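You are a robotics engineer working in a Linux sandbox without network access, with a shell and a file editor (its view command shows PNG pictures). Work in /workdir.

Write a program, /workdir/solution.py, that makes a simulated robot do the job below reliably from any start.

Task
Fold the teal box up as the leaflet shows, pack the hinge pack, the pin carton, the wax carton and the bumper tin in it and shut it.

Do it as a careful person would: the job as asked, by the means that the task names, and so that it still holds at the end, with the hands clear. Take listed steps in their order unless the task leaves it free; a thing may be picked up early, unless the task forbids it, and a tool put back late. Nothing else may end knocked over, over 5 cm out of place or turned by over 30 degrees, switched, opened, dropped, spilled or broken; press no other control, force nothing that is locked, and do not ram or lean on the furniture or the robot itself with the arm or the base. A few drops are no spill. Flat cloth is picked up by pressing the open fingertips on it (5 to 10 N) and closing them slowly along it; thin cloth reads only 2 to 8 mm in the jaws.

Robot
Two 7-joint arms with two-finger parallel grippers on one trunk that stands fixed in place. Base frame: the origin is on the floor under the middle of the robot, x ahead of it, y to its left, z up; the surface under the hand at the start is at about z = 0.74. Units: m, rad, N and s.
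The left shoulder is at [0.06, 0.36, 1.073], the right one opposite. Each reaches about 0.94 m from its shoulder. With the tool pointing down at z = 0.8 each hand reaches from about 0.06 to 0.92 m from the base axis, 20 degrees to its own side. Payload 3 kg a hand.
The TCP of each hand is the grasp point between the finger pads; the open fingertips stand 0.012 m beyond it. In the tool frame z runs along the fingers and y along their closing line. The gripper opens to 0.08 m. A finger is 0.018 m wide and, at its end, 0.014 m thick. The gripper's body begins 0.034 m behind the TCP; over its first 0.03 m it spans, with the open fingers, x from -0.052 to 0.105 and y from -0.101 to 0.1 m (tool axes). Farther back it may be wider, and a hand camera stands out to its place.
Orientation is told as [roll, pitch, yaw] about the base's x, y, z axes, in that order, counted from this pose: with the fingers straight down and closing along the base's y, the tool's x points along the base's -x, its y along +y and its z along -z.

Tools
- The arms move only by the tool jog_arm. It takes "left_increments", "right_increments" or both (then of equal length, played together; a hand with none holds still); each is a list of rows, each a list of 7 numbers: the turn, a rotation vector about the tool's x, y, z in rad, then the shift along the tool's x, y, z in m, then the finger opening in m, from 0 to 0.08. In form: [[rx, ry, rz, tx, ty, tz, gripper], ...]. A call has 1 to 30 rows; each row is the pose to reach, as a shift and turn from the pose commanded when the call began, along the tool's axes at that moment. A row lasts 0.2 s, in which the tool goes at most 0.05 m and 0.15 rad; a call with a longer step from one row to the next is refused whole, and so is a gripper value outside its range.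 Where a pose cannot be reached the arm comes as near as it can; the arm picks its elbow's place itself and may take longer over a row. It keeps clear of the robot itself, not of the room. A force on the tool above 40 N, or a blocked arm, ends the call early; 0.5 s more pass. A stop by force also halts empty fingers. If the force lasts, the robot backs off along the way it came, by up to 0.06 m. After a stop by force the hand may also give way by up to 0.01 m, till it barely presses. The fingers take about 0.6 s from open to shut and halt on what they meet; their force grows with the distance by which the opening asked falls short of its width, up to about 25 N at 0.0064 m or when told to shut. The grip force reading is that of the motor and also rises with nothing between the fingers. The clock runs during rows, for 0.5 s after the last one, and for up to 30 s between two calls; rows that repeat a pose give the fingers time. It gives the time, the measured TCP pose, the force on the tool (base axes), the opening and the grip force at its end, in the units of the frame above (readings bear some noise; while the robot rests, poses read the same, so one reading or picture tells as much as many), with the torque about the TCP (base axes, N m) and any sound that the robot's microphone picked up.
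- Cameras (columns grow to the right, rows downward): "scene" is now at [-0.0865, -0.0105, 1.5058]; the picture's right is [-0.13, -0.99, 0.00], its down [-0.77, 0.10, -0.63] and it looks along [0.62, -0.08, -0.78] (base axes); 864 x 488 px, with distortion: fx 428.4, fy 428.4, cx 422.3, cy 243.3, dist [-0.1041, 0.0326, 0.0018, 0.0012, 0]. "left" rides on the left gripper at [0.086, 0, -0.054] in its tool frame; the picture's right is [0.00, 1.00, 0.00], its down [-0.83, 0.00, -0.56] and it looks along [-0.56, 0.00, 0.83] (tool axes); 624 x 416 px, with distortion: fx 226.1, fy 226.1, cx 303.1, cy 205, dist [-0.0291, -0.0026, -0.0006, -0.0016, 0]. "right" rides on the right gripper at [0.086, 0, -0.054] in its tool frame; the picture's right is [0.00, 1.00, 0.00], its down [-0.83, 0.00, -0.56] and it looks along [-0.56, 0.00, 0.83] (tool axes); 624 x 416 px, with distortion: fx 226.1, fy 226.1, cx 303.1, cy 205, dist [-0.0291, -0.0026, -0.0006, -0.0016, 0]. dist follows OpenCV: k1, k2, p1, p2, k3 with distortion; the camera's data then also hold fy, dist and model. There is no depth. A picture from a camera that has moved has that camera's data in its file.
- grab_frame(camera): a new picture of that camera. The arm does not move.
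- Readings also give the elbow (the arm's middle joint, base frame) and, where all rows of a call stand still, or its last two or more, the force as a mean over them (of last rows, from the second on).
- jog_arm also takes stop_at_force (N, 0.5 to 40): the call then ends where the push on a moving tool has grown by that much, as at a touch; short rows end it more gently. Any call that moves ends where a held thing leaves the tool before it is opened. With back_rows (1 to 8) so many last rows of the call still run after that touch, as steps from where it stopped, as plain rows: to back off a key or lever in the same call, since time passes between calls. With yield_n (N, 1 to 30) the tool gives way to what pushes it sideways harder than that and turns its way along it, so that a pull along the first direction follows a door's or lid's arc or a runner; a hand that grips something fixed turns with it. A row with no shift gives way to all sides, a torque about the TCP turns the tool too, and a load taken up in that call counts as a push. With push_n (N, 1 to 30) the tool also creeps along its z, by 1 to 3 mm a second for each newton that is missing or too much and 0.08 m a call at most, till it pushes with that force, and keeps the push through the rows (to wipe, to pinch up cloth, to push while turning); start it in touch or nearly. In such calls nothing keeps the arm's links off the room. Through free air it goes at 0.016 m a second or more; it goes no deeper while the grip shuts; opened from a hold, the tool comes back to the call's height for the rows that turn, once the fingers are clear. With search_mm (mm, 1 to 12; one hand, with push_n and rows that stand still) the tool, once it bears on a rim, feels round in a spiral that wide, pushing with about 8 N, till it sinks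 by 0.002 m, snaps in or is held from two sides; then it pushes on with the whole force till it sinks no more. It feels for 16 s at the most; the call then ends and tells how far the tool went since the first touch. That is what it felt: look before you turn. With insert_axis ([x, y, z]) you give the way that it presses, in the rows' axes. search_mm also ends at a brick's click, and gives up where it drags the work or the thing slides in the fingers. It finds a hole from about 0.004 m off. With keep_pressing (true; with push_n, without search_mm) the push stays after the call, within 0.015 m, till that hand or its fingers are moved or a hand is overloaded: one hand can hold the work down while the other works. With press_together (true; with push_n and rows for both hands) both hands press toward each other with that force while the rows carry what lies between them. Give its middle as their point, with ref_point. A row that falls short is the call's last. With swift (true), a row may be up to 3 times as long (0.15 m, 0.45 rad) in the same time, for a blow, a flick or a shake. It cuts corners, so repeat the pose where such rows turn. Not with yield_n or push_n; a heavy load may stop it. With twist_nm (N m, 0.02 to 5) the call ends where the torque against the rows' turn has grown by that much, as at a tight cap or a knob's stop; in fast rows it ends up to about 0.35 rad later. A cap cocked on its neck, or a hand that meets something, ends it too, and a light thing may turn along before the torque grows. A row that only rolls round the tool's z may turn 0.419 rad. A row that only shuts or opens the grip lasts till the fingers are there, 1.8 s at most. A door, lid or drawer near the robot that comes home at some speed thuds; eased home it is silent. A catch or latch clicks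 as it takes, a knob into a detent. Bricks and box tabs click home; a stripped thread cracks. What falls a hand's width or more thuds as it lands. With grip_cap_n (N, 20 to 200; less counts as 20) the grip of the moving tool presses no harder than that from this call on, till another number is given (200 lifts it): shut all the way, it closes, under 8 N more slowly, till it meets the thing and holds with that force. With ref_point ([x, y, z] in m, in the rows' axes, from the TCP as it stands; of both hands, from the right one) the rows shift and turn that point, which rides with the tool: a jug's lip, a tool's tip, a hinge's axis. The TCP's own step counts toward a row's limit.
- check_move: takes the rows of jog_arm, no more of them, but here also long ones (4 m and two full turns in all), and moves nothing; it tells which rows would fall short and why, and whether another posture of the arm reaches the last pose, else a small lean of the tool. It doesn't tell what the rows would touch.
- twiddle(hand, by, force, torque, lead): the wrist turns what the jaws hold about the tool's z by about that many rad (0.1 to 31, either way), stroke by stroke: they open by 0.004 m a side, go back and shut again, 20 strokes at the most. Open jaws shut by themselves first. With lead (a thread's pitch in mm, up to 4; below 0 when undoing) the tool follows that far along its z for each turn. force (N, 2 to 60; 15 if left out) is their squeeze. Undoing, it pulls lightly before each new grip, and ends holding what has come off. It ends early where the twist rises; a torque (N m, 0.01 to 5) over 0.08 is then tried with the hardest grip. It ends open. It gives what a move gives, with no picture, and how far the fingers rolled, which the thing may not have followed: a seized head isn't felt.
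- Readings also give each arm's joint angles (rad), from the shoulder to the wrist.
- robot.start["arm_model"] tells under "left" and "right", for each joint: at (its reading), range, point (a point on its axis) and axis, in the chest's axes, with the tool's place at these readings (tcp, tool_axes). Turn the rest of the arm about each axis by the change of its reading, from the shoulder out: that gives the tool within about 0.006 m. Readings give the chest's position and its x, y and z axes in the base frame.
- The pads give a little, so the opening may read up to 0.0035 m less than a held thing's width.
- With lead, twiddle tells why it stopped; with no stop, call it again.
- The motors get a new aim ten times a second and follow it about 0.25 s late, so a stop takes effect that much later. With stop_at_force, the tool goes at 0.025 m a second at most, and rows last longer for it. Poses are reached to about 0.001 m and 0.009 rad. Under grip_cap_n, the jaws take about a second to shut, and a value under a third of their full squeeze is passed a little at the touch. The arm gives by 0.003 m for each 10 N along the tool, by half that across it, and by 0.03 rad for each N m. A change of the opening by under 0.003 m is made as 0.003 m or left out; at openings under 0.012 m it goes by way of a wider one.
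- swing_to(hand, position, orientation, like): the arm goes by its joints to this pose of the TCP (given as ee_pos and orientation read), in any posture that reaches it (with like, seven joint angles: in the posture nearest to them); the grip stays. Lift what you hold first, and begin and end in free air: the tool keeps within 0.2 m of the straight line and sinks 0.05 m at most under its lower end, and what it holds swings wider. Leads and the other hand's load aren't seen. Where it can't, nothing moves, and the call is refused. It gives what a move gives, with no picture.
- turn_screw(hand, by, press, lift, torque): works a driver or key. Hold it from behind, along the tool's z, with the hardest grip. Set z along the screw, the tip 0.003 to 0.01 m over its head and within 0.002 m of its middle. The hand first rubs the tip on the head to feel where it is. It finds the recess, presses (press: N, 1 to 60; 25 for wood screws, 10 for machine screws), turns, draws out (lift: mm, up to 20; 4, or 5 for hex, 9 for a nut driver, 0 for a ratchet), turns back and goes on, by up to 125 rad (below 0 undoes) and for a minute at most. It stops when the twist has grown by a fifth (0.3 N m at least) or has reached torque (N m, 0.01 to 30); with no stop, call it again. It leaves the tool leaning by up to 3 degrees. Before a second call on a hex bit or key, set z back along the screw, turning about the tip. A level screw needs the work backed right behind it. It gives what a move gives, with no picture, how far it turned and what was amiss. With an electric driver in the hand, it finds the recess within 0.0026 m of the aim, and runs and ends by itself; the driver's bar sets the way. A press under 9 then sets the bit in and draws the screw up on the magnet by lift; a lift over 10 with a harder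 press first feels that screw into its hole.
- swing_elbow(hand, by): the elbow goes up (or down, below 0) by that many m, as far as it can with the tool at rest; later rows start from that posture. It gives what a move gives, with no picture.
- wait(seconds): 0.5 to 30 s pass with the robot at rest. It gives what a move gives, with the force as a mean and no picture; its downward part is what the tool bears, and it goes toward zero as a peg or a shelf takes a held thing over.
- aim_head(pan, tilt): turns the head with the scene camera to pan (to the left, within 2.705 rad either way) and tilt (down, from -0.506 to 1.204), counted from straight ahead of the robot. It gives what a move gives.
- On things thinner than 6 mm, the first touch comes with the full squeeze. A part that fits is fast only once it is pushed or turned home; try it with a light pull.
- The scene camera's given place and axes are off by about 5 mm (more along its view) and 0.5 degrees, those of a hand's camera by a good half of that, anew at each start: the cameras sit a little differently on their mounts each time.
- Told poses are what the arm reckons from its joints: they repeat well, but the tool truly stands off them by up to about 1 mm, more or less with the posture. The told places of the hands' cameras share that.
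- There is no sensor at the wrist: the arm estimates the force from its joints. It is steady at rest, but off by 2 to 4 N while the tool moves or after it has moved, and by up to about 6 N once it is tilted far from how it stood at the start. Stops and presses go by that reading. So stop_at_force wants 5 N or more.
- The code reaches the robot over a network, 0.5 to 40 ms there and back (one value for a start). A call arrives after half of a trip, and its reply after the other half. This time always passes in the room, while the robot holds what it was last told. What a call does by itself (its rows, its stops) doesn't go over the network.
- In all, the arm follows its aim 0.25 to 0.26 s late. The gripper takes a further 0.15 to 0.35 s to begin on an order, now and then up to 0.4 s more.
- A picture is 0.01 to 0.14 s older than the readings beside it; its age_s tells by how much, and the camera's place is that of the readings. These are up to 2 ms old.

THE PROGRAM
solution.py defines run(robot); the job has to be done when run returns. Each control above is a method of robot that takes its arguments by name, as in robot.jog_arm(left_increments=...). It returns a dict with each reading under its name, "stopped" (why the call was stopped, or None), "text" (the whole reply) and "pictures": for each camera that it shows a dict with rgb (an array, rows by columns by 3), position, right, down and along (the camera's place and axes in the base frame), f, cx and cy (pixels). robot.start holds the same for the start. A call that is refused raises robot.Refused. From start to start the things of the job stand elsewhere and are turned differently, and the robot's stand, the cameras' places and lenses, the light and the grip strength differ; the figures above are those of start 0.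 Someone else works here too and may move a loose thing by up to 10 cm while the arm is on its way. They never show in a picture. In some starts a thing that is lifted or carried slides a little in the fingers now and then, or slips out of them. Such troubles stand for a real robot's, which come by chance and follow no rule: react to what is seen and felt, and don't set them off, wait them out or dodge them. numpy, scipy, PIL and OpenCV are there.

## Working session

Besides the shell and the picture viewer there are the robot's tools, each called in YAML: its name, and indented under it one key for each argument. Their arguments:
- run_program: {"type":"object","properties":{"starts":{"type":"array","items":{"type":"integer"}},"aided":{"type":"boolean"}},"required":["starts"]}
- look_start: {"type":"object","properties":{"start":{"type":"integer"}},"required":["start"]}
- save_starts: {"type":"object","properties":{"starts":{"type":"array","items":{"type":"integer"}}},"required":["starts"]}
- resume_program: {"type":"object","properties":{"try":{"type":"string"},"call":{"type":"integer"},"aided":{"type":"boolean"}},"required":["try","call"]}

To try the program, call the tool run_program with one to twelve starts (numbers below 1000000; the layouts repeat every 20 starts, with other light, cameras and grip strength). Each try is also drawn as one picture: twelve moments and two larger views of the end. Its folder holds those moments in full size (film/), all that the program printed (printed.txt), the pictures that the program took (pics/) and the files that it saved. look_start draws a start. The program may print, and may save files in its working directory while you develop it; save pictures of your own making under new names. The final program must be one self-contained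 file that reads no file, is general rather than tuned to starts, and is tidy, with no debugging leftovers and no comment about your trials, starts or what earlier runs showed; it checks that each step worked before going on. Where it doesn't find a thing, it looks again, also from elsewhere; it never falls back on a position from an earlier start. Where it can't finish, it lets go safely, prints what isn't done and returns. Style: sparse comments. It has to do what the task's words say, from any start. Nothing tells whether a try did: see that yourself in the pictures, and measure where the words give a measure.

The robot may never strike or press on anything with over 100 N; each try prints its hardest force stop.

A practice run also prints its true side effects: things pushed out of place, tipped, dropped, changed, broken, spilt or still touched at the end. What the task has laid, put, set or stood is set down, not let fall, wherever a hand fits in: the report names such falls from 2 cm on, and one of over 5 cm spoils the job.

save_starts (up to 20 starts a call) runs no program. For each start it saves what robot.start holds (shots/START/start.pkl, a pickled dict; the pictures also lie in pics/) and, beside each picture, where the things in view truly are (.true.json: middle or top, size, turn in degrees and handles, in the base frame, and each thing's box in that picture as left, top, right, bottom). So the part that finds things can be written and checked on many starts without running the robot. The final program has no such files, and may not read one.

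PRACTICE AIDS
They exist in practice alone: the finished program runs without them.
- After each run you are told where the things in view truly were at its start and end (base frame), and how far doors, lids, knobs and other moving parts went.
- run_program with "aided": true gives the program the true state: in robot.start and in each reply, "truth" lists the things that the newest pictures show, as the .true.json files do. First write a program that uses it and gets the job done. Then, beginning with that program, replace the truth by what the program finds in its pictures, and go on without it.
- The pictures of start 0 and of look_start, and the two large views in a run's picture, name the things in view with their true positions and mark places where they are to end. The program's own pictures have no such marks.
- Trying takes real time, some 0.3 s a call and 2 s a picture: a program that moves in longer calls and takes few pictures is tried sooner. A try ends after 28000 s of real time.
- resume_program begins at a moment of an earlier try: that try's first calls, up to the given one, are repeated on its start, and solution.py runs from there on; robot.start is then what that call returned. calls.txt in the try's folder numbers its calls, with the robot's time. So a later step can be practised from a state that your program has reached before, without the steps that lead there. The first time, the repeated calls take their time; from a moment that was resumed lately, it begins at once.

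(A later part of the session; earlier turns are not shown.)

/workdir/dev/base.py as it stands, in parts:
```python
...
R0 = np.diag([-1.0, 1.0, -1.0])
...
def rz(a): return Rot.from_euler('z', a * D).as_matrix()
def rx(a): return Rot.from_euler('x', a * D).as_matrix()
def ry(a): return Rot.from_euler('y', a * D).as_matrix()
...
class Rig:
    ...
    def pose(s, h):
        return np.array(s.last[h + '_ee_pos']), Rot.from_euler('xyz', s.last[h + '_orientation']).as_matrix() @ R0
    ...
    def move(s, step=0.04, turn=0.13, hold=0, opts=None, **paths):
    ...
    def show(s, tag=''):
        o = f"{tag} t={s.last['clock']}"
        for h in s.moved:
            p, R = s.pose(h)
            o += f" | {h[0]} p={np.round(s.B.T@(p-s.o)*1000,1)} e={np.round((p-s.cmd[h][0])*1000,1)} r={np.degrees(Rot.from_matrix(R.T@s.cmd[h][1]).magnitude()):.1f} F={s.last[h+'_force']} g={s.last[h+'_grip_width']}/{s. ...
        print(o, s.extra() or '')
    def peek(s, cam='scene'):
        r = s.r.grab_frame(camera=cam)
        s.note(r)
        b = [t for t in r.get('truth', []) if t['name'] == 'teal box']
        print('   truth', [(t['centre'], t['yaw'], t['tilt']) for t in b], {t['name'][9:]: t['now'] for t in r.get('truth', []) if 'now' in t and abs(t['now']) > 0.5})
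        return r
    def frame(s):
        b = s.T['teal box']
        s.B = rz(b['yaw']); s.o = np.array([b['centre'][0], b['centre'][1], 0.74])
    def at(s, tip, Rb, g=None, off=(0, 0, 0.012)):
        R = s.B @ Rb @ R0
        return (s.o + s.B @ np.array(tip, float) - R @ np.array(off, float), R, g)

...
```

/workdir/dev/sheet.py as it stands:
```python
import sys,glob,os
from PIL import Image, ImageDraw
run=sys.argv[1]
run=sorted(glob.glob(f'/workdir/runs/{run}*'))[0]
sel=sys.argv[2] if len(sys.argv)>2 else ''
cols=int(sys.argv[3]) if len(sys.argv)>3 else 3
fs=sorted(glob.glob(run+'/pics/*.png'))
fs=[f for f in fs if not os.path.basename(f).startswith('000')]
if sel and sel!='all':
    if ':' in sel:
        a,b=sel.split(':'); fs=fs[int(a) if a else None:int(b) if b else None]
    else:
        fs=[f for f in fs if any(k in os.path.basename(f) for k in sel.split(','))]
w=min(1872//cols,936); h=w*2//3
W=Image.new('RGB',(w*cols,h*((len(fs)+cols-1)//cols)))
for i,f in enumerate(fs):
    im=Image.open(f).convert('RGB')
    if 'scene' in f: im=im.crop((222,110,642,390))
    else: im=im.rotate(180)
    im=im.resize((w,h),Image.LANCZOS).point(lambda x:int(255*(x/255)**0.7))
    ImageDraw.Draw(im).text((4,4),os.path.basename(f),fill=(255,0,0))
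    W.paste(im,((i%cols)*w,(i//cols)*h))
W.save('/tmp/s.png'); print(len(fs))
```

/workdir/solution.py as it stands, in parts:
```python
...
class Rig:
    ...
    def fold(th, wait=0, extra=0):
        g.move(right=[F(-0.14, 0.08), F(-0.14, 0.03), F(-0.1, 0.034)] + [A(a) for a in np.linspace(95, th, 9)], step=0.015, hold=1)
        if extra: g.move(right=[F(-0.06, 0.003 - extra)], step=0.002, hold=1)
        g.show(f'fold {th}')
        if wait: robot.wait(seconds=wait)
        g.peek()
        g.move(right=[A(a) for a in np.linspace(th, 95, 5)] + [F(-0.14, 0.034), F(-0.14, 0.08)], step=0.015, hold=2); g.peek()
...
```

```bash
cd /workdir; cat runs/016*/log.txt | cut -c1-400; python3 dev/sheet.py 016 all 4
```

```text
   truth [([0.463, -0.2, 0.742], 1.0, 0)] {'left side': 58.6, 'right side': 1.0}
press t=100.5 | l p=[  0.1 178.8  15.7] e=[ 0.1 -1.2  6.7] r=0.1 F=[-4.1, 5.7, 17.2] g=0.08/0.1 
   truth [([0.465, -0.201, 0.742], 1.0, 0)] {'left side': 58.5, 'right side': 1.0}
fold 115 t=106.2 | r p=[-92.2 -29.7  47.4] e=[-0.6  0.3  0.6] r=0.3 F=[-3.2, -1.1, 2.4] g=0.0/28.3 
   truth [([0.467, -0.202, 0.742], 2.0, 0)] {'left side': 106.4}
   truth [([0.467, -0.202, 0.742], 2.0, 0)] {'right side': 1.0}
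fold 140 t=114.7 | r p=[-79.3 -29.3  38.5] e=[-0.4  0.7  0.7] r=0.1 F=[-3.8, -1.4, 3.1] g=0.0/27.8 
   truth [([0.468, -0.202, 0.741], 2.0, 0)] {'left side': 133.1}
   truth [([0.468, -0.202, 0.742], 2.0, 0)] {'left side': 67.9}
fold 140 t=123.2 | r p=[-79.5 -29.5  39.1] e=[-0.6  0.5  1.3] r=0.2 F=[-2.6, -0.5, 4.0] g=0.0/28.6 
   truth [([0.468, -0.202, 0.741], 2.0, 0)] {'left side': 132.5}
   truth [([0.468, -0.202, 0.742], 2.0, 0)] {'left side': 78.5}
fold 160 t=157.3 | r p=[-75.3 -29.1  34.5] e=[-3.2  0.9  7.3] r=0.3 F=[-14.2, -1.0, 26.9] g=0.0/27.9 
   truth [([0.468, -0.202, 0.741], 2.0, 0)] {'left side': 142.0, 'left front ear': -8.2, 'left back ear': -8.2}
   truth [([0.468, -0.202, 0.742], 2.0, 0)] {'left side': 81.2, 'left back ear': -0.7}
STOPPED stopped in row 17 (right hand): the force on the tool passed its limit at 5
fold 175 t=165.6 | r p=[-74.8 -29.9  34.2] e=[0. 0. 0.] r=0.0 F=[-0.8, -1.2, -0.2] g=0.0005/0.0 
   truth [([0.492, -0.2, 0.742], 4.0, 0)] {'left side': 97.3, 'left front ear': -0.8, 'left back ear': -0.7}
   truth [([0.497, -0.198, 0.742], 5.0, 0)] {'left back ear': -0.7, 'right side': 1.0}
fold 175 t=176.1 | r p=[-69.6 -29.1  15.8] e=[-0.6  0.9  5.8] r=0.5 F=[-4.9, -2.0, 19.7] g=0.0/0.0 
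   truth [([0.499, -0.197, 0.741], 6.0, 0)] {'left side': 94.4, 'left back ear': -0.7}
   truth [([0.499, -0.197, 0.742], 6.0, 0)] {'left back ear': -0.7, 'right side': 0.9}
   truth [([0.499, -0.197, 0.742], 6.0, 0)] {'left back ear': -0.7, 'right side': 0.9}
STOPPED stopped in row 10 (right hand): the force on the tool passed its limit at 4
back t=213.6 | r p=[-59.  -29.7  62.2] e=[0. 0. 0.] r=0.0 F=[-0.5, -1.7, 1.2] g=0.0/0.2 
   truth [([0.499, -0.197, 0.741], 6.0, 0)] {'left side': 81.3, 'left front ear': -0.8, 'left back ear': -0.7}
   truth [([0.524, -0.186, 0.742], 10.0, 0)] {'left side': 63.9, 'left back ear': -0.7, 'left front ear': -0.8}
back t=219.2 | r p=[-111.4  -30.1   38.1] e=[-0.4 -0.1  0.1] r=0.4 F=[0.6, -1.1, 0.3] g=0.0/0.0 
   truth [([0.53, -0.184, 0.742], 9.0, 0)] {'left back ear': -0.7, 'right side': 0.9}
   truth [([0.53, -0.184, 0.742], 9.0, 0)] {'left side': 64.1, 'left back ear': -0.7, 'left front ear': -0.8}
back t=224.8 | r p=[-120.3  -30.    23.9] e=[-0.3 -0.  -0.1] r=0.4 F=[0.5, -0.9, 0.7] g=0.0/0.1 
   truth [([0.53, -0.184, 0.742], 9.0, 0)] {'left back ear': -0.7, 'right side': 0.9}
   truth [([0.53, -0.185, 0.742], 9.0, 0)] {'left side': 64.1, 'left back ear': -0.7, 'left front ear': -0.8}
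22
```

```bash
cd /workdir; sed -n 30,40p runs/015*/calls.txt; cat dev/base.py > solution.py; cat >> solution.py <<'E'

def run(robot):
    g = Rig(robot); g.moved = ['left']; g.peek(); g.frame(); at = g.at
    L = rz(-90); I = np.eye(3)
    def P(th, gr=None, r=0.021, v=0.04):
        return at((-0.0965 - r * np.cos(th * D), v, 0.0015 + r * np.sin(th * D)), ry(th - 90) @ L, gr)
    g.move(left=[P(80, 0.08)], hold=3); g.peek()
    T = 0
    for w in (0, 10, 20, 30, 60, 120, 240):
        g.move(left=[P(80, 0)], hold=5)
        g.move(left=[P(a) for a in np.linspace(80, 120, 8)], hold=1); g.show(f'T={T + w}'); T += w
        while w > 0:
            robot.wait(seconds=min(w, 30)); w -= 30
        g.peek()
        g.move(left=[P(a) for a in np.linspace(120, 85, 6)] + [P(85, 0.08)], hold=4); g.peek('left')
    for k in range(2):
        robot.wait(seconds=30); g.peek('left')
E
```

```text
30 40.9 s jog_arm
31 40.9 s grab_frame
32 43.1 s jog_arm
33 45.0 s jog_arm
34 45.0 s grab_frame
35 49.4 s jog_arm
36 49.4 s grab_frame
37 51.4 s jog_arm
38 51.4 s grab_frame
39 54.6 s jog_arm
40 54.6 s grab_frame
```

resume_program:
  try: "015_start19"
  call: 54
  aided: true

```text
start 19: the program ran to its end; ended at 702 s after 59 calls; force stops 0; side effects: none; picture: runs/017_start19/film.png
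truly, at the start (base frame, m): teal box middle [0.463, -0.129, 0.741], turned 2.0 degrees; hinge pack middle [0.762, -0.076, 0.75], turned -93.0 degrees; teal box inside top [0.463, -0.127, 0.743], turned 2.0 degrees; pin carton middle [0.67, 0.16, 0.75], turned -141.0 degrees; wax carton middle [0.761, 0.145, 0.749], turned -106.0 degrees; bumper tin middle [0.653, -0.069, 0.75], turned -151.0 degrees; leaflet middle [0.504, 0.347, 0.873], turned 2.0 degrees; teal box right lid wing middle [0.565, 0.096, 0.741], turned to 0.0 degrees (shut 90.0, open 0.0); teal box right front ear middle [0.588, -0.236, 0.741], turned to -0.0 degrees (shut 90.0, open 0.0); teal box lid flap middle [0.451, 0.19, 0.741], turned to 0.0 degrees (shut 90.0, open 0.0); teal box lid middle [0.455, 0.089, 0.741], turned to 0.0 degrees (shut 90.0, open 0.0); teal box inner wall middle [0.47, -0.295, 0.741], turned to -0.0 degrees (shut 90.0, open 0.0); teal box wall top middle [0.469, -0.268, 0.741], turned to -0.0 degrees (shut 90.0, open 0.0); teal box right back ear middle [0.58, -0.013, 0.741], turned to 0.0 degrees (shut 90.0, open 0.0); teal box front wall middle [0.467, -0.24, 0.741], turned to -0.0 degrees (shut 90.0, open 0.0); teal box right side middle [0.584, -0.124, 0.741], turned to 0.0 degrees (shut 90.0, open 0.0)
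truly, at the end (base frame, m): teal box middle [0.463, -0.203, 0.742], turned 1.0 degrees; hinge pack middle [0.762, -0.076, 0.75], turned -93.0 degrees; teal box inside top [0.463, -0.201, 0.743], turned 1.0 degrees; pin carton middle [0.67, 0.16, 0.75], turned -141.0 degrees; wax carton middle [0.761, 0.145, 0.749], turned -106.0 degrees; bumper tin middle [0.653, -0.069, 0.75], turned -151.0 degrees; teal box left side middle [0.358, -0.205, 0.765], turned to 71.0 degrees (shut 90.0, open 0.0); teal box left back ear middle [0.356, -0.095, 0.765], turned to 0.0 degrees (shut 90.0, open 0.0); teal box back wall middle [0.46, -0.092, 0.741], turned to -0.0 degrees (shut 90.0, open 0.0); teal box inner wall middle [0.466, -0.37, 0.741], turned to -0.4 degrees (shut 90.0, open 0.0); teal box left front ear middle [0.361, -0.318, 0.765], turned to 0.0 degrees (shut 90.0, open 0.0); teal box wall top middle [0.466, -0.342, 0.742], turned to -0.1 degrees (shut 90.0, open 0.0); teal box front wall middle [0.465, -0.314, 0.742], turned to 0.0 degrees (shut 90.0, open 0.0); teal box left lid wing middle [0.347, 0.015, 0.742], turned to 0.1 degrees (shut 90.0, open 0.0); teal box right front ear middle [0.586, -0.313, 0.742], turned to 0.1 degrees (shut 90.0, open 0.0); teal box lid middle [0.458, 0.014, 0.741], turned to -0.0 degrees (shut 90.0, open 0.0)
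truly, parts that move: teal box right lid wing turns from 90 (shut) to 0 (open) degrees: 0 at the start, 0 to 0 on the way, 0 at the end; teal box right front ear turns from 90 (shut) to 0 (open) degrees: -0 at the start, -0 to 0.1 on the way, 0.1 at the end; teal box lid flap turns from 90 (shut) to 0 (open) degrees: 0 at the start, 0 to 0 on the way, 0 at the end; teal box lid turns from 90 (shut) to 0 (open) degrees: 0 at the start, 0 to 0 on the way, -0 at the end; teal box inner wall turns from 90 (shut) to 0 (open) degrees: -0 at the start, -0.5 to -0 on the way, -0.4 at the end; teal box wall top turns from 90 (shut) to 0 (open) degrees: -0 at the start, -0.1 to -0 on the way, -0.1 at the end; teal box right back ear turns from 90 (shut) to 0 (open) degrees: 0 at the start, 0 to 0 on the way, 0 at the end; teal box front wall turns from 90 (shut) to 0 (open) degrees: -0 at the start, -0 to 0.2 on the way, 0 at the end
```

```bash
cd /workdir; cat runs/017*/log.txt | cut -c1-400
```

```text
   truth [([0.463, -0.2, 0.742], 1.0, 0)] {'left side': 58.6}
   truth [([0.463, -0.2, 0.742], 1.0, 0)] {'left side': 58.6}
T=0 t=101.2 | l p=[-79.1  39.5  33.9] e=[ 0.9 -0.5  3.8] r=0.4 F=[0.8, 3.0, 8.9] g=0.0029/37.4 
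   truth [([0.461, -0.202, 0.741], 1.0, 0)] {'left side': 120.4}
   truth [([0.463, -0.201, 0.742], 1.0, 0)] {'left side': 63.4}
T=10 t=108.9 | l p=[-79.9  39.9  32.6] e=[ 0.1 -0.1  2.5] r=0.1 F=[1.1, 2.1, 6.8] g=0.0029/37.6 
   truth [([0.461, -0.202, 0.741], 1.0, 0)] {'left side': 120.0}
   truth [([0.463, -0.203, 0.742], 1.0, 0)] {'left side': 70.6}
T=30 t=127.4 | l p=[-80.1  39.7  31.9] e=[-0.1 -0.3  1.8] r=0.4 F=[1.8, 0.7, 2.7] g=0.0029/36.8 
   truth [([0.461, -0.203, 0.741], 1.0, 0)] {'left side': 119.9}
   truth [([0.463, -0.203, 0.742], 1.0, 0)] {'left side': 70.7}
T=60 t=155.6 | l p=[-79.8  39.5  32.4] e=[ 0.2 -0.5  2.3] r=0.2 F=[1.9, 4.4, 5.6] g=0.0029/36.6 
   truth [([0.462, -0.204, 0.741], 1.0, 0)] {'left side': 119.9}
   truth [([0.463, -0.203, 0.742], 2.0, 0)] {'left side': 70.7}
T=120 t=193.9 | l p=[-80.4  39.4  31.9] e=[-0.4 -0.6  1.8] r=0.3 F=[0.2, 4.0, 5.1] g=0.0029/37.5 
   truth [([0.462, -0.204, 0.741], 1.0, 0)] {'left side': 120.2}
   truth [([0.463, -0.204, 0.742], 1.0, 0)] {'left side': 71.0}
T=240 t=262.7 | l p=[-80.6  39.2  31.2] e=[-0.6 -0.8  1.1] r=0.2 F=[1.5, 1.9, 2.5] g=0.0029/36.8 
   truth [([0.462, -0.205, 0.741], 1.0, 0)] {'left side': 119.7}
   truth [([0.462, -0.203, 0.742], 1.0, 0)] {'left side': 71.0}
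T=480 t=392.6 | l p=[-79.9  40.   31.9] e=[0.1 0.  1.8] r=0.2 F=[2.1, 1.8, 3.1] g=0.0029/37.1 
   truth [([0.462, -0.203, 0.741], 1.0, 0)] {'left side': 120.1}
   truth [([0.463, -0.203, 0.742], 1.0, 0)] {'left side': 71.0}
   truth [([0.463, -0.203, 0.742], 1.0, 0)] {'left side': 71.0}
   truth [([0.463, -0.203, 0.742], 1.0, 0)] {'left side': 71.0}
```

```bash
cd /workdir; cat > dev/fold.py <<'E'

L = rz(-90); Q = rz(90); I = np.eye(3); H = rx(90)
def locate(g, cam='scene'):
    r = g.peek(cam); g.frame()
    T = {t['name']: t for t in r['truth']}
    return T

def drag(g):
    at = g.at
    g.move(right=[((0.45, -0.55, 0.95), rx(60) @ R0, 0.08)])
    for k in range(4):
        goal = np.array([0.46, -0.205, 0.74])
        if k and abs(g.o[1] - goal[1]) < 0.008: break
        goal[1] += 0.5 * (goal[1] - g.o[1])
        g.move(left=[at((0, 0.2, 0.1), L, 0.08), at((0, 0.2, 0.012), L)])
        g.move(left=[at((0, 0.2, 0.0015), L)], step=0.003)
        g.o = goal; g.B = rz(0)
        g.move(left=[at((0, 0.2, 0.0015), L)], step=0.01, turn=0.04)
        g.move(left=[at((0, 0.2, 0.05), L), at((0, 0.25, 0.25), L)])
        locate(g)

def tilted(g, s, pivot, rho, tip, Rb, grip=None, dz=0):
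    Rr = ry(-s * rho); c = np.array([-s * pivot, 0, 0])
    return g.at(c + Rr @ (np.array(tip, float) - c) + [0, 0, dz], Rr @ Rb, grip)

def side(g, s, pivot, hinge=0.0965, v=0.04, r0=0.02, handle='inner', top=100, hold=0):
    at = g.at
    if handle == 'inner':
        tip = np.array([0, -0.15, 0.0015]); Rh = rx(11) @ H; back = np.array([0, -0.08, 0])
        g.move(right=[at(tip + back + [0, 0, 0.1], H, 0.05), at(tip + back, H), at(tip, H)])
        g.move(right=[(None, None, 0)], hold=3)
        g.move(right=[at(tip + [0, 0, 0.03], Rh)], step=0.02)
    else:
        tip = np.array([0, -0.083, 0.022]); Rh = rx(4); back = np.array([0, 0, 0.07])
        g.move(right=[at(tip + back + [0, 0, 0.05], I, 0.05), at(tip, I)])
        g.move(right=[(None, None, 0)], hold=3)
        g.move(right=[at(tip + [0, 0, 0.015], Rh)], step=0.02)
    g.move(right=[tilted(g, s, pivot, a, tip, Rh, dz=0.02) for a in (15, 30, 45)], step=0.02); g.show('rolled')
    def P(th, rho=0, gr=None, r=r0, dz=0):
        k = pivot + hinge
        return at((s * (-pivot + k * np.cos(rho * D) + r * np.cos(th * D)), v, dz + k * np.sin(rho * D) + 0.0015 + r * np.sin(th * D)), ry(s * (90 - th)) @ L, gr)
    g.move(left=[P(60, 45, 0.08, 0.11, dz=0.02)]); g.peek('left')
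    g.move(left=[P(60, 45, dz=0.02)], step=0.02)
    g.move(left=[(None, None, 0)], hold=3); g.show('clamp'); g.peek()
    g.move(right=[(None, None, 0.07)], hold=3)
    g.move(right=[tilted(g, s, pivot, 45, tip + back, Rh, dz=0.02)])
    g.move(left=[P(60, 45)] + [P(75 - a / 3, a) for a in np.arange(40, -1, -5)], step=0.015); g.show('down')
    g.move(left=[P(a) for a in np.linspace(75, top, 6)], hold=1); g.show('rolled'); g.peek()
    if hold: g.r.wait(seconds=hold)
    g.move(left=[P(a) for a in np.linspace(top, 72, 5)] + [P(72, gr=0.08)], hold=4)
    g.move(left=[P(72, r=0.1), at((0, 0.25, 0.25), L)])
    locate(g)

def press(g, v, depth=0.004, u=0):
    at = g.at
    g.move(left=[at((u, v, 0.1), L, 0.08), at((u, v, 0.012), L)])
    g.move(left=[at((u, v, -depth), L)], step=0.003); g.show('press')

def unpress(g):
    p, R = g.cmd['left']
    g.move(left=[(p + [0, 0, 0.012], None, None)], step=0.004)
    g.move(left=[(p + [0, 0, 0.1], None, None)])

def crease_side(g, s, v=0.03, hinge=0.0965, r=0.034, z0=0.015, hand='right', R=Q):
    at = g.at
    def F(u, z): return at((s * (u + 0.014), v, z), R, 0)
    def A(th): return F(hinge + r * np.cos(th * D) + 0.0015 * np.sin(th * D), 0.0015 + r * np.sin(th * D) - 0.0015 * np.cos(th * D))
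    mv = lambda pts, **k: g.move(**{hand: pts}, **k)
    mv([F(hinge + 0.05, 0.1), F(hinge + 0.05, z0)])
    mv([F(hinge + 0.03, z0), F(hinge + 0.005, r - 0.002)] + [A(a) for a in (95, 110, 125)], step=0.015)
    mv([A(a) for a in (135, 145, 152)], step=0.003, opts=dict(stop_at_force=8)); g.show('creased')
    g.r.wait(seconds=8); g.peek()
    mv([A(a) for a in (125, 110, 95)] + [F(hinge + 0.03, r), F(hinge + 0.03, 0.1)], step=0.015)
    g.cmd[hand] = g.pose(hand)

def ear(g, s, e, top=140, r=0.038):
    at = g.at
    def A(a, z=0.022, gap=0):
        d = np.array([-s * np.sin(a * D), e * np.cos(a * D)]); n = np.array([s * np.cos(a * D), e * np.sin(a * D)])
        c = np.array([s * 0.099, e * 0.0833]) + r * d + n * (0.0015 + gap + 0.015 * abs(n[0]) + 0.009 * abs(n[1]))
        return at((c[0], c[1], z), Q, 0)
    g.move(right=[A(0, 0.1, 0.025), A(0, gap=0.025)])
    g.move(right=[A(a) for a in np.linspace(0, top, 15)], step=0.015, hold=1); g.show('ear')
    g.r.wait(seconds=8); g.peek()
    g.move(right=[A(a) for a in np.linspace(top, 65, 5)] + [A(65, 0.1)], step=0.02)
E
cat dev/base.py dev/fold.py > solution.py; cat >> solution.py <<'E'

def run(robot):
    g = Rig(robot); g.frame(); at = g.at
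    robot.aim_head(pan=-0.4, tilt=0.9)
    drag(g)
    side(g, -1, 0.1455); side(g, 1, 0.133)
    g.move(right=[at((0, -0.25, 0.2), rx(45)), at((0, -0.1, 0.2), Q, 0)])
    press(g, 0.19); locate(g)
    for s in (-1, 1):
        crease_side(g, s); locate(g)
    for s in (-1, 1):
        ear(g, s, -1)
    unpress(g); press(g, 0.28); locate(g)
    for s in (-1, 1):
        ear(g, s, 1)
    unpress(g)
    g.move(right=[at((0, -0.25, 0.2), I)], left=[at((0, 0.28, 0.25), L)]); locate(g)
E
```

```text
(no output)
```

run_program:
  starts: [19]
  aided: true

```text
start 19: the program ran to its end; ended at 202 s after 88 calls; force stops 0; side effects: none; picture: runs/018_start19/film.png
truly, at the start (base frame, m): teal box middle [0.463, -0.129, 0.741], turned 2.0 degrees; hinge pack middle [0.762, -0.076, 0.75], turned -93.0 degrees; teal box inside top [0.463, -0.127, 0.743], turned 2.0 degrees; pin carton middle [0.67, 0.16, 0.75], turned -141.0 degrees; wax carton middle [0.761, 0.145, 0.749], turned -106.0 degrees; bumper tin middle [0.653, -0.069, 0.75], turned -151.0 degrees; leaflet middle [0.504, 0.347, 0.873], turned 2.0 degrees; teal box right lid wing middle [0.565, 0.096, 0.741], turned to 0.0 degrees (shut 90.0, open 0.0); teal box right front ear middle [0.588, -0.236, 0.741], turned to -0.0 degrees (shut 90.0, open 0.0); teal box lid flap middle [0.451, 0.19, 0.741], turned to 0.0 degrees (shut 90.0, open 0.0); teal box lid middle [0.455, 0.089, 0.741], turned to 0.0 degrees (shut 90.0, open 0.0); teal box inner wall middle [0.47, -0.295, 0.741], turned to -0.0 degrees (shut 90.0, open 0.0); teal box wall top middle [0.469, -0.268, 0.741], turned to -0.0 degrees (shut 90.0, open 0.0); teal box right back ear middle [0.58, -0.013, 0.741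], turned to 0.0 degrees (shut 90.0, open 0.0); teal box front wall middle [0.467, -0.24, 0.741], turned to -0.0 degrees (shut 90.0, open 0.0); teal box right side middle [0.584, -0.124, 0.741], turned to 0.0 degrees (shut 90.0, open 0.0)
truly, at the end (base frame, m): teal box middle [0.402, -0.159, 0.742], turned -9.0 degrees; hinge pack middle [0.762, -0.076, 0.75], turned -93.0 degrees; teal box inside top [0.402, -0.157, 0.743], turned -9.0 degrees; pin carton middle [0.67, 0.16, 0.75], turned -141.0 degrees; wax carton middle [0.761, 0.145, 0.749], turned -106.0 degrees; bumper tin middle [0.653, -0.069, 0.75], turned -151.0 degrees; teal box left front ear middle [0.282, -0.253, 0.765], turned to -1.1 degrees (shut 90.0, open 0.0); teal box wall top middle [0.379, -0.296, 0.742], turned to 0.6 degrees (shut 90.0, open 0.0); teal box inner wall middle [0.375, -0.323, 0.742], turned to 0.1 degrees (shut 90.0, open 0.0); teal box front wall middle [0.384, -0.269, 0.742], turned to 0.1 degrees (shut 90.0, open 0.0); teal box left side middle [0.301, -0.142, 0.766], turned to 77.3 degrees (shut 90.0, open 0.0); teal box lid flap middle [0.453, 0.156, 0.742], turned to 0.0 degrees (shut 90.0, open 0.0); teal box lid middle [0.436, 0.056, 0.741], turned to 0.0 degrees (shut 90.0, open 0.0); teal box right front ear middle [0.496, -0.288, 0.759], turned to 1.0 degrees (shut 90.0, open 0.0); teal box left lid wing middle [0.327, 0.077, 0.742], turned to 1.3 degrees (shut 90.0, open 0.0); leaflet middle [0.504, 0.347, 0.873], turned 2.0 degrees
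truly, parts that move: teal box right lid wing turns from 90 (shut) to 0 (open) degrees: 0 at the start, 0 to 0.5 on the way, 0 at the end; teal box right front ear turns from 90 (shut) to 0 (open) degrees: -0 at the start, -1.4 to 1.2 on the way, 1 at the end; teal box lid flap turns from 90 (shut) to 0 (open) degrees: 0 at the start, 0 to 0 on the way, 0 at the end; teal box lid turns from 90 (shut) to 0 (open) degrees: 0 at the start, -1 to 0.7 on the way, 0 at the end; teal box inner wall turns from 90 (shut) to 0 (open) degrees: -0 at the start, -6.7 to 0.1 on the way, 0.1 at the end; teal box wall top turns from 90 (shut) to 0 (open) degrees: -0 at the start, -6.2 to 0.8 on the way, 0.6 at the end; teal box right back ear turns from 90 (shut) to 0 (open) degrees: 0 at the start, 0 to 0.4 on the way, 0.4 at the end; teal box front wall turns from 90 (shut) to 0 (open) degrees: -0 at the start, -4.4 to 0.9 on the way, 0.1 at the end
```

```bash
cd /workdir; cat runs/018*/log.txt | cut -c1-300; python3 dev/sheet.py 018 all 5
```

```text
   truth [([0.462, -0.198, 0.742], 1.0, 0)] {}
rolled t=21.6 | r p=[  42.4 -162.2  122.2] e=[ 0.3 -0.4 -0.1] r=0.1 F=[1.3, 0.0, -3.3] g=0.0029/37.0 
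   truth [([0.499, -0.198, 0.858], 1.0, 45)] {'inner wall': -6.5, 'wall top': -6.2, 'front wall': -4.4}
clamp t=26.9 | l p=[-41.5  39.8 219.9] e=[ 0.1 -0.2 -0.4] r=0.5 F=[-0.7, -1.2, 0.6] g=0.0029/37.3 
   truth [([0.505, -0.197, 0.864], 1.0, 45)] {'inner wall': -6.7, 'wall top': -5.4, 'left side': 13.5, 'front wall': 0.6, 'back wall': -2.0}
down t=34.4 | l p=[-104.6   40.1   33.2] e=[0.2 0.1 0.8] r=0.6 F=[0.1, 0.2, 4.6] g=0.0029/37.2 
rolled t=36.4 | l p=[-91.   40.4  34.2] e=[-0.1  0.4  1.2] r=0.3 F=[0.4, 0.5, 2.6] g=0.0029/37.1 
   truth [([0.462, -0.197, 0.742], 1.0, 0)] {'left side': 99.5, 'wall top': 0.7, 'front wall': 0.6}
   truth [([0.463, -0.196, 0.742], 1.0, 0)] {'wall top': 0.7, 'front wall': 0.6, 'right side': 1.2}
rolled t=50.9 | r p=[ -38.3 -161.4  113.5] e=[0.1 0.4 0. ] r=0.1 F=[2.5, -0.7, -3.0] g=0.0029/37.3 
SHORT left [-0.0012  0.0034 -0.0003] 0.008719014397863606 ['left hand out of reach, approached as far as the arm can: row 6 (row 6: the arm is stretched; short by 0.004 m and 0.0 rad)']
   truth [([0.426, -0.197, 0.851], 1.0, 45)] {'inner wall': -5.8, 'wall top': -5.6, 'front wall': -3.9, 'right side': 1.2, 'left side': 49.5}
clamp t=57.2 | l p=[ 44.4  40.2 210.9] e=[-0.9  0.2 -0.6] r=0.6 F=[2.5, 1.9, -0.2] g=0.0029/36.8 
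   truth [([0.422, -0.197, 0.855], 2.0, 45)] {'inner wall': -6.3, 'wall top': -5.2, 'right side': 13.6, 'back wall': -2.0, 'left side': 49.4}
down t=64.9 | l p=[104.4  39.7  33. ] e=[-0.4 -0.3  0.6] r=0.4 F=[1.3, 0.6, 3.7] g=0.0029/37.3 
rolled t=66.8 | l p=[89.9 39.3 34.1] e=[-1.  -0.7  1.1] r=0.4 F=[-0.4, 0.2, 3.5] g=0.0029/37.1 
   truth [([0.461, -0.196, 0.741], 1.0, 0)] {'right side': 99.3, 'wall top': 0.8, 'front wall': 0.7}
   truth [([0.461, -0.196, 0.742], 1.0, 0)] {'wall top': 0.8, 'front wall': 0.6, 'left side': 48.9, 'left lid wing': 1.4}
press t=83.6 | l p=[  0.9 189.2  15.6] e=[ 0.9 -0.8  7.6] r=0.2 F=[-3.3, 6.7, 18.7] g=0.0797/0.0 
   truth [([0.462, -0.196, 0.742], 1.0, 0)] {'left lid wing': 1.4, 'front wall': 0.6, 'wall top': 0.8}
STOPPED stopped in row 6 (right hand): the force on the tool changed by as much as 
creased t=90.2 | r p=[-83.7  29.7  37.3] e=[0. 0. 0.] r=0.0 F=[-1.0, -1.8, 4.5] g=0.0/27.3 
   truth [([0.468, -0.197, 0.741], 1.0, 0)] {'left side': 133.7, 'left back ear': -1.3, 'left lid wing': 1.4, 'left front ear': -1.2}
   truth [([0.473, -0.197, 0.742], 2.0, 0)] {'left side': 77.3, 'left lid wing': 1.4, 'left back ear': -1.3, 'left front ear': -1.2, 'right side': 49.4}
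creased t=108.2 | r p=[82.  29.9 30.7] e=[ 0.8 -0.1 -0.1] r=0.4 F=[1.4, -1.7, 1.5] g=0.0/27.4 
   truth [([0.405, -0.189, 0.742], -4.0, 0)] {'right side': 45.4, 'left lid wing': 1.4, 'left back ear': -1.3}
   truth [([0.405, -0.189, 0.742], -4.0, 0)] {'right side': 45.4, 'left lid wing': 1.4, 'left back ear': -1.3, 'left side': 76.9}
SHORT right [0.0502 0.0188 0.0776] 0.021111787096882124 ['right hand out of reach, approached as far as the arm can: row 9 (row 9: joint 4 at its end (1 is at the shoulder); short by 0.016 m and 0.0 rad)']
SHORT right [-0.036  -0.0338  0.0645] 0.012347165354980351 ['right hand out of reach, approached as far as the arm can: row 2 (row 2: joint 4 at its end (1 is at the shoulder); short by 0.014 m and 0.0 rad)']
ear t=124.2 | r p=[ -93.8 -102.5   98.5] e=[0. 0. 0.] r=0.0 F=[1.1, 0.0, 1.6] g=0.0/27.0 ['right hand out of reach, approached as far as the arm can: row 2 (row 2: joint 4 at its end (1 is at the shoulder); short by 0.014 m and 0.0 rad)']
   truth [([0.406, -0.19, 0.742], -5.0, 0)] {'left front ear': -1.2, 'left side': 76.9, 'wall top': 0.7, 'left lid wing': 1.4}
ear t=142.1 | r p=[ 60.2 -65.6  34. ] e=[0.1 0.7 0. ] r=0.4 F=[-0.2, -1.3, 0.6] g=0.0/27.3 
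   truth [([0.348, -0.13, 0.742], -17.0, 0)] {'right front ear': 1.2, 'right side': 44.8, 'wall top': 0.7, 'left back ear': -1.3}
press t=158.8 | l p=[  2.  278.9  15.7] e=[ 2.  -1.2  7.7] r=0.5 F=[0.0, 1.5, 2.3] g=0.08/0.5 
   truth [([0.347, -0.13, 0.742], -17.0, 0)] {'right front ear': 1.2, 'left lid wing': 1.3, 'left back ear': -1.3, 'right side': 44.8, 'wall top': 0.7}
ear t=165.9 | r p=[-60.9  67.2  34.3] e=[-0.4  1.1  0.3] r=0.3 F=[-0.3, 1.5, 0.3] g=0.0/27.1 
   truth [([0.401, -0.159, 0.741], -9.0, 0)] {'left back ear': 5.9, 'left side': 97.9, 'left lid wing': 1.3, 'left front ear': -1.1}
SHORT right [-0.0005  0.001   0.0191] 0.005593327436330199 ['right hand out of reach, approached as far as the arm can: row 8 (row 8: the arm would meet the other arm; short by 0.019 m and 0.0 rad)']
ear t=185.4 | r p=[60.4 66.6 33.9] e=[ 0.3  0.2 -0.1] r=0.3 F=[0.4, 1.6, 0.0] g=0.0/27.1 
   truth [([0.402, -0.159, 0.742], -9.0, 0)] {'left lid wing': 1.3, 'left back ear': 3.0, 'right side': 44.8, 'left side': 77.3}
SHORT right [ 0.0437  0.0827 -0.026 ] 0.39476523303989786 ["right hand out of reach, approached as far as the arm can: row 10 (row 10: the arm would meet the robot's body; short by 0.009 m and 0.035 rad)"]
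SHORT left [ 0.0006 -0.0112 -0.0287] 0.060570354368779944 ["right hand out of reach, approached as far as the arm can: row 10 (row 10: the arm would meet the robot's body; short by 0.009 m and 0.035 rad)"]
   truth [([0.402, -0.159, 0.742], -9.0, 0)] {'left front ear': -1.1, 'wall top': 0.6, 'left side': 77.3, 'right front ear': 1.0, 'left lid wing': 1.3}
20
```

```bash
cd /workdir; python3 - <<'E'
s=open('dev/fold.py').read()
s=s.replace("goal = np.array([0.46, -0.205, 0.74])","goal = np.array([0.475, -0.205, 0.74])")
s=s.replace("""    mv([A(a) for a in (135, 145, 152)], step=0.003, opts=dict(stop_at_force=8)); g.show('creased')""","""    mv([A(a) for a in (135, 143)], step=0.005); g.show('creased')""")
s+='''
def air(g, s, hinge, v, anchor, tip, Rh, top=120, r=0.02, sag=0.0, hold=8):
    hp = np.array([s * hinge, v, 0.0015 - sag])
    def R_(rho, gr=None):
        Rr = ry(-s * rho)
        return g.at(anchor + Rr @ (tip - hp), Rr @ Rh, gr)
    def L_(rho, th, gr=None, r=r):
        a = rho + th
        return g.at(anchor + r * np.array([s * np.cos(a * D), 0, np.sin(a * D)]), ry(s * (90 - a)) @ L, gr)
    g.move(right=[R_(0), R_(55)], step=0.03); g.show('rolled')
    g.move(left=[L_(55, 5, 0.08, 0.09)]); g.peek('left')
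    g.move(left=[L_(55, 5)], step=0.02)
    g.move(left=[(None, None, 0)], hold=3); g.show('clamp'); g.peek()
    T = np.linspace(0, 1, 12)[1:]
    g.move(left=[L_(55 - 45 * t, 5 + (top - 5) * t) for t in T], right=[R_(55 - 45 * t) for t in T]); g.show('folded')
    g.r.wait(seconds=hold); g.peek()
    g.move(left=[L_(10, a) for a in np.linspace(top, 0.6 * top, 6)] + [L_(10, 0.6 * top, 0.06)], hold=3)
    g.move(left=[L_(10, 0.6 * top, r=0.09)]); g.peek()

def session(g):
    at = g.at
    tip = np.array([0, -0.15, 0.0015]); Rh = rx(11) @ H; back = np.array([0, -0.08, 0])
    g.move(right=[at(tip + back + [0, 0, 0.1], H, 0.05), at(tip + back, H), at(tip, H)])
    g.move(right=[(None, None, 0)], hold=3)
    g.move(right=[at(tip + [0, 0, 0.03], Rh), at(tip + [0, 0, 0.2], Rh)], step=0.02)
    air(g, -1, 0.0965, 0.04, np.array([-0.05, 0.08, 0.25]), tip, Rh, sag=0.008)
    air(g, 1, 0.0965, 0.04, np.array([0.02, 0.08, 0.25]), tip, Rh, sag=0.008)
    g.move(left=[at((0, 0.28, 0.3), L)])
    g.move(right=[at(tip + [0, 0, 0.15], Rh), at(tip + [0, 0, 0.03], Rh), at(tip, H)], step=0.02)
    g.move(right=[(None, None, 0.05)], hold=3)
    g.move(right=[at(tip + back, H), at(tip + back + [0, 0, 0.15], H)])
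    locate(g)
'''
open('dev/fold.py','w').write(s)
E
cat dev/base.py dev/fold.py > solution.py; cat >> solution.py <<'E'

def run(robot):
    g = Rig(robot); g.frame(); at = g.at
    robot.aim_head(pan=-0.4, tilt=0.9)
    drag(g)
    session(g)
    g.move(right=[at((0.05, -0.2, 0.2), rx(45)), at((0.05, -0.1, 0.15), Q, 0)])
    press(g, 0.19); locate(g)
    for s in (-1, 1):
        crease_side(g, s); locate(g)
    for s in (-1, 1):
        ear(g, s, -1)
    unpress(g); press(g, 0.28); locate(g)
    for s in (-1, 1):
        ear(g, s, 1)
    g.move(right=[at((0.05, -0.2, 0.15), I)])
    unpress(g)
    g.move(left=[at((0, 0.28, 0.25), L)]); locate(g)
E
```

```text
(no output)
```

run_program:
  starts: [19]
  aided: true

```text
start 19: the program ran to its end; ended at 218 s after 92 calls; force stops 1, the hardest at 51 N; side effects: none; picture: runs/019_start19/film.png
truly, at the start (base frame, m): teal box middle [0.463, -0.129, 0.741], turned 2.0 degrees; hinge pack middle [0.762, -0.076, 0.75], turned -93.0 degrees; teal box inside top [0.463, -0.127, 0.743], turned 2.0 degrees; pin carton middle [0.67, 0.16, 0.75], turned -141.0 degrees; wax carton middle [0.761, 0.145, 0.749], turned -106.0 degrees; bumper tin middle [0.653, -0.069, 0.75], turned -151.0 degrees; leaflet middle [0.504, 0.347, 0.873], turned 2.0 degrees; teal box right lid wing middle [0.565, 0.096, 0.741], turned to 0.0 degrees (shut 90.0, open 0.0); teal box right front ear middle [0.588, -0.236, 0.741], turned to -0.0 degrees (shut 90.0, open 0.0); teal box lid flap middle [0.451, 0.19, 0.741], turned to 0.0 degrees (shut 90.0, open 0.0); teal box lid middle [0.455, 0.089, 0.741], turned to 0.0 degrees (shut 90.0, open 0.0); teal box inner wall middle [0.47, -0.295, 0.741],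 turned to -0.0 degrees (shut 90.0, open 0.0); teal box wall top middle [0.469, -0.268, 0.741], turned to -0.0 degrees (shut 90.0, open 0.0); teal box right back ear middle [0.58, -0.013, 0.741], turned to 0.0 degrees (shut 90.0, open 0.0); teal box front wall middle [0.467, -0.24, 0.741], turned to -0.0 degrees (shut 90.0, open 0.0); teal box right side middle [0.584, -0.124, 0.741], turned to 0.0 degrees (shut 90.0, open 0.0)
truly, at the end (base frame, m): teal box middle [0.575, -0.18, 0.742], turned 5.0 degrees; hinge pack middle [0.762, -0.076, 0.75], turned -93.0 degrees; teal box inside top [0.575, -0.179, 0.743], turned 5.0 degrees; pin carton middle [0.67, 0.16, 0.75], turned -141.0 degrees; wax carton middle [0.761, 0.145, 0.749], turned -106.0 degrees; bumper tin middle [0.689, -0.073, 0.75], turned -142.0 degrees; teal box inner wall middle [0.589, -0.346, 0.742], turned to 1.2 degrees (shut 90.0, open 0.0); teal box wall top middle [0.587, -0.319, 0.742], turned to 0.8 degrees (shut 90.0, open 0.0); teal box left front ear middle [0.5, -0.295, 0.768], turned to 32.5 degrees (shut 90.0, open 0.0); teal box front wall middle [0.584, -0.291, 0.742], turned to -0.0 degrees (shut 90.0, open 0.0); teal box right front ear middle [0.686, -0.284, 0.765], turned to -1.0 degrees (shut 90.0, open 0.0); teal box left side middle [0.475, -0.189, 0.766], turned to 80.8 degrees (shut 90.0, open 0.0); teal box right side middle [0.676, -0.172, 0.766], turned to 79.2 degrees (shut 90.0, open 0.0); teal box lid flap middle [0.549, 0.137, 0.742], turned to 0.0 degrees (shut 90.0, open 0.0); teal box left lid wing middle [0.446, 0.03, 0.742], turned to 0.1 degrees (shut 90.0, open 0.0); leaflet middle [0.504, 0.347, 0.873], turned 2.0 degrees
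truly, parts that move: teal box right lid wing turns from 90 (shut) to 0 (open) degrees: 0 at the start, 0 to 0.2 on the way, 0.2 at the end; teal box right front ear turns from 90 (shut) to 0 (open) degrees: -0 at the start, -1.9 to -0 on the way, -1 at the end; teal box lid flap turns from 90 (shut) to 0 (open) degrees: 0 at the start, 0 to 0 on the way, 0 at the end; teal box lid turns from 90 (shut) to 0 (open) degrees: 0 at the start, -1.2 to 0.8 on the way, 0 at the end; teal box inner wall turns from 90 (shut) to 0 (open) degrees: -0 at the start, -11.5 to 1.3 on the way, 1.2 at the end; teal box wall top turns from 90 (shut) to 0 (open) degrees: -0 at the start, -11.1 to 0.8 on the way, 0.8 at the end; teal box right back ear turns from 90 (shut) to 0 (open) degrees: 0 at the start, -0.6 to 0 on the way, -0.3 at the end; teal box front wall turns from 90 (shut) to 0 (open) degrees: -0 at the start, -8.8 to 4.1 on the way, -0 at the end
```

```bash
cd /workdir; cat runs/019*/log.txt | cut -c1-300; python3 dev/sheet.py 019 all 5
```

```text
   truth [([0.467, -0.195, 0.742], 0.0, 0)] {}
   truth [([0.471, -0.203, 0.742], 0.0, 0)] {}
rolled t=30.4 | r p=[   9.8 -121.8  173.9] e=[-0.2 -0.  -0.3] r=0.4 F=[2.4, -1.0, -1.5] g=0.0029/37.0 
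   truth [([0.468, -0.165, 0.905], -1.0, 56)] {'inner wall': -7.8, 'wall top': -7.6, 'front wall': -6.2, 'back wall': -1.5}
clamp t=35.9 | l p=[-65.5  80.1 277.5] e=[ 0.5  0.1 -0.2] r=0.7 F=[-0.9, -0.3, 0.2] g=0.0029/36.9 
   truth [([0.478, -0.164, 0.912], -1.0, 55)] {'inner wall': -8.9, 'wall top': -7.3, 'left side': 4.4, 'front wall': 4.1, 'back wall': -1.4}
folded t=38.7 | l p=[-29.9  79.6 275.4] e=[-0.5 -0.4  0.9] r=1.1 F=[1.0, 3.3, 1.9] g=0.0029/36.7 | r p=[  45.6 -122.2  238.6] e=[-0.4 -0.4 -0.3] r=0.1 F=[1.0, -2.2, -5.4] g=0.0029/37.5 
   truth [([0.516, -0.164, 0.975], 0.0, 10)] {'inner wall': -8.2, 'wall top': -6.6, 'left side': 119.8, 'front wall': 2.4, 'left front ear': -2.7, 'back wall': -1.9, 'lid': -1.2}
   truth [([0.51, -0.17, 0.941], 0.0, 23)] {'inner wall': -11.4, 'wall top': -11.1, 'front wall': -8.7, 'left side': 70.3, 'back wall': -2.4}
rolled t=55.8 | r p=[ -39.5 -121.5  173.6] e=[ 0.5  0.3 -0.6] r=0.4 F=[1.1, -0.9, -2.1] g=0.0029/37.3 
   truth [([0.445, -0.165, 0.904], -1.0, 56)] {'inner wall': -8.0, 'wall top': -7.8, 'front wall': -6.3, 'left side': 69.6, 'back wall': -2.4}
clamp t=61.9 | l p=[ 35.3  79.9 277.6] e=[-0.7 -0.1 -0.1] r=1.0 F=[0.1, 2.5, 0.9] g=0.0029/37.2 
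   truth [([0.433, -0.163, 0.913], -1.0, 54)] {'inner wall': -7.8, 'wall top': -6.3, 'right side': 4.4, 'front wall': 2.1, 'left front ear': -0.6, 'back wall': -1.3, 'left side': 69.6}
folded t=64.7 | l p=[ -0.8  80.5 275.9] e=[-0.2  0.5  1.4] r=0.9 F=[-0.8, 2.9, 3.5] g=0.0029/36.4 | r p=[ -76.6 -122.   238.2] e=[-0.6 -0.2 -0.7] r=0.2 F=[0.1, -2.8, -5.0] g=0.0029/36.9 
   truth [([0.395, -0.164, 0.976], 0.0, 10)] {'inner wall': -7.9, 'wall top': -6.7, 'right side': 119.9, 'front wall': 2.0, 'right front ear': -1.9, 'back wall': -1.6, 'left side': 69.6}
   truth [([0.402, -0.17, 0.942], 0.0, 23)] {'inner wall': -11.4, 'wall top': -11.1, 'front wall': -8.7, 'right side': 70.3, 'right front ear': -1.1, 'left side': 69.6, 'back wall': -2.4}
   truth [([0.471, -0.203, 0.742], 0.0, 0)] {'right front ear': -1.1, 'right side': 70.1, 'left side': 69.6}
press t=97.3 | l p=[ -0.1 190.3  15.6] e=[-0.1  0.3  7.6] r=0.1 F=[-5.9, 6.1, 20.3] g=0.0798/0.0 
   truth [([0.471, -0.203, 0.742], 0.0, 0)] {'right front ear': -1.1}
creased t=103.4 | r p=[-85.6  29.4  36.3] e=[-1.4 -0.6  1.1] r=0.2 F=[-5.5, -4.7, 5.8] g=0.0/28.6 
   truth [([0.473, -0.204, 0.741], 0.0, 0)] {'left side': 136.3, 'left back ear': -2.7, 'left front ear': -2.6}
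   truth [([0.473, -0.204, 0.742], 0.0, 0)] {'left side': 80.7, 'left back ear': -1.2, 'left front ear': -1.2, 'right side': 70.1}
creased t=120.9 | r p=[86.7 28.8 37.6] e=[ 2.5 -1.2  2.4] r=0.2 F=[5.5, -3.3, 2.1] g=0.0/28.6 
   truth [([0.472, -0.204, 0.741], 0.0, 0)] {'right side': 134.7, 'right back ear': -0.6, 'left back ear': -1.2, 'right front ear': -1.0}
   truth [([0.472, -0.204, 0.742], 0.0, 0)] {'right side': 79.7, 'right back ear': -0.6, 'left back ear': -1.2, 'right front ear': -1.0, 'left side': 80.7}
STOPPED stopped in row 13 (left hand): the force on the tool passed its limit at 51
ear t=140.0 | r p=[-60.2 -96.   37.5] e=[0. 0. 0.] r=0.0 F=[0.8, -0.4, 0.3] g=0.0/28.8 
   truth [([0.499, -0.178, 0.742], 5.0, 0)] {'left front ear': 43.0, 'left back ear': -1.0, 'wall top': 0.8, 'left side': 87.6, 'inner wall': 1.3, 'right back ear': -0.6}
ear t=157.2 | r p=[ 60.  -66.7  33.9] e=[-0.2 -0.4 -0.1] r=0.3 F=[0.0, -2.8, -0.2] g=0.0/28.3 
   truth [([0.508, -0.16, 0.742], 5.0, 0)] {'wall top': 0.8, 'inner wall': 1.3, 'right front ear': -1.0, 'left back ear': -1.0, 'left front ear': 32.6, 'right back ear': -0.6}
press t=173.9 | l p=[  2.8 283.2  16. ] e=[2.8 3.2 8. ] r=0.1 F=[0.9, 0.4, 0.9] g=0.08/0.1 
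   truth [([0.508, -0.16, 0.742], 5.0, 0)] {'inner wall': 1.3, 'wall top': 0.8, 'right front ear': -1.0, 'left front ear': 32.6}
ear t=181.9 | r p=[-60.2  65.7  34.1] e=[ 0.  -0.6  0.1] r=0.3 F=[0.6, -0.3, 0.6] g=0.0/28.6 
   truth [([0.574, -0.181, 0.742], 5.0, 0)] {'left back ear': 1.4, 'left side': 81.2, 'left front ear': 32.5}
ear t=200.3 | r p=[59.8 65.8 34.1] e=[-0.4 -0.5  0.1] r=0.2 F=[0.1, 0.1, -0.1] g=0.0/28.6 
   truth [([0.575, -0.18, 0.742], 5.0, 0)] {'left back ear': 1.5, 'left side': 80.8, 'right side': 79.2}
   truth [([0.575, -0.18, 0.742], 5.0, 0)] {'inner wall': 1.2, 'wall top': 0.8, 'left front ear': 32.5, 'right front ear': -1.0, 'left side': 80.8, 'right side': 79.2}
22
```

```bash
cd /workdir; grep -n "" runs/019*/calls.txt | sed -n 52,70p; python3 - <<'E'
s=open('dev/fold.py').read()
a=s.index('def ear('); b=s.index('def air(')
s=s[:a]+'''def ear(g, s, e, top=140, r=0.036):
    at = g.at
    def A(a, z=0.014, gap=0):
        d = np.array([-s * np.sin(a * D), e * np.cos(a * D)]); n = np.array([s * np.cos(a * D), e * np.sin(a * D)])
        k = np.clip(n / 0.3, -1, 1) * [0.009, 0.014]
        c = np.array([s * 0.098, e * 0.0833]) + r * d + n * (0.0015 + gap) + k
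        return at((c[0], c[1], z), I, 0)
    g.move(right=[A(0, 0.08, 0.018), A(0, gap=0.018)])
    g.move(right=[A(a) for a in np.linspace(0, 60, 7)], step=0.015, hold=1); g.show('ear60'); g.peek()
    g.move(right=[A(a) for a in np.linspace(70, top, 8)], step=0.015, hold=1); g.show('ear')
    g.r.wait(seconds=8); g.peek()
    g.move(right=[A(a) for a in np.linspace(top, 65, 5)] + [A(65, 0.08)], step=0.02)

'''+s[b:]
open('dev/fold.py','w').write(s)
E
cat dev/base.py dev/fold.py > solution.py; cat >> solution.py <<'E'

def run(robot):
    g = Rig(robot); g.moved = ['left']; locate(g); at = g.at
    g.cmd['left'] = (g.cmd['left'][0] - [0, 0, 0.0076], g.cmd['left'][1])
    unpress(g); g.cmd['left'] = g.pose('left')
    g.move(right=[at((0.05, -0.1, 0.1), I, 0)])
    press(g, 0.19, 0.001); locate(g)
    for s in (-1, 1):
        ear(g, s, -1)
    unpress(g); press(g, 0.318, 0.001); locate(g)
    for s in (-1, 1):
        ear(g, s, 1)
    g.move(right=[at((0.05, -0.2, 0.15), I)])
    unpress(g)
    g.move(left=[at((0, 0.28, 0.25), L)]); locate(g)
E
```

```text
52:52 111.9 s wait
53:53 111.9 s grab_frame
54:54 114.8 s jog_arm
55:55 114.9 s grab_frame
56:56 117.7 s jog_arm
57:57 119.8 s jog_arm
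58:58 120.9 s jog_arm
59:59 129.5 s wait
60:60 129.5 s grab_frame
61:61 132.3 s jog_arm
62:62 132.3 s grab_frame
63:63 136.9 s jog_arm
64:64 140.0 s jog_arm
65:65 148.5 s wait
66:66 148.6 s grab_frame
67:67 151.1 s jog_arm
68:68 153.3 s jog_arm
69:69 157.2 s jog_arm
70:70 165.8 s wait
```

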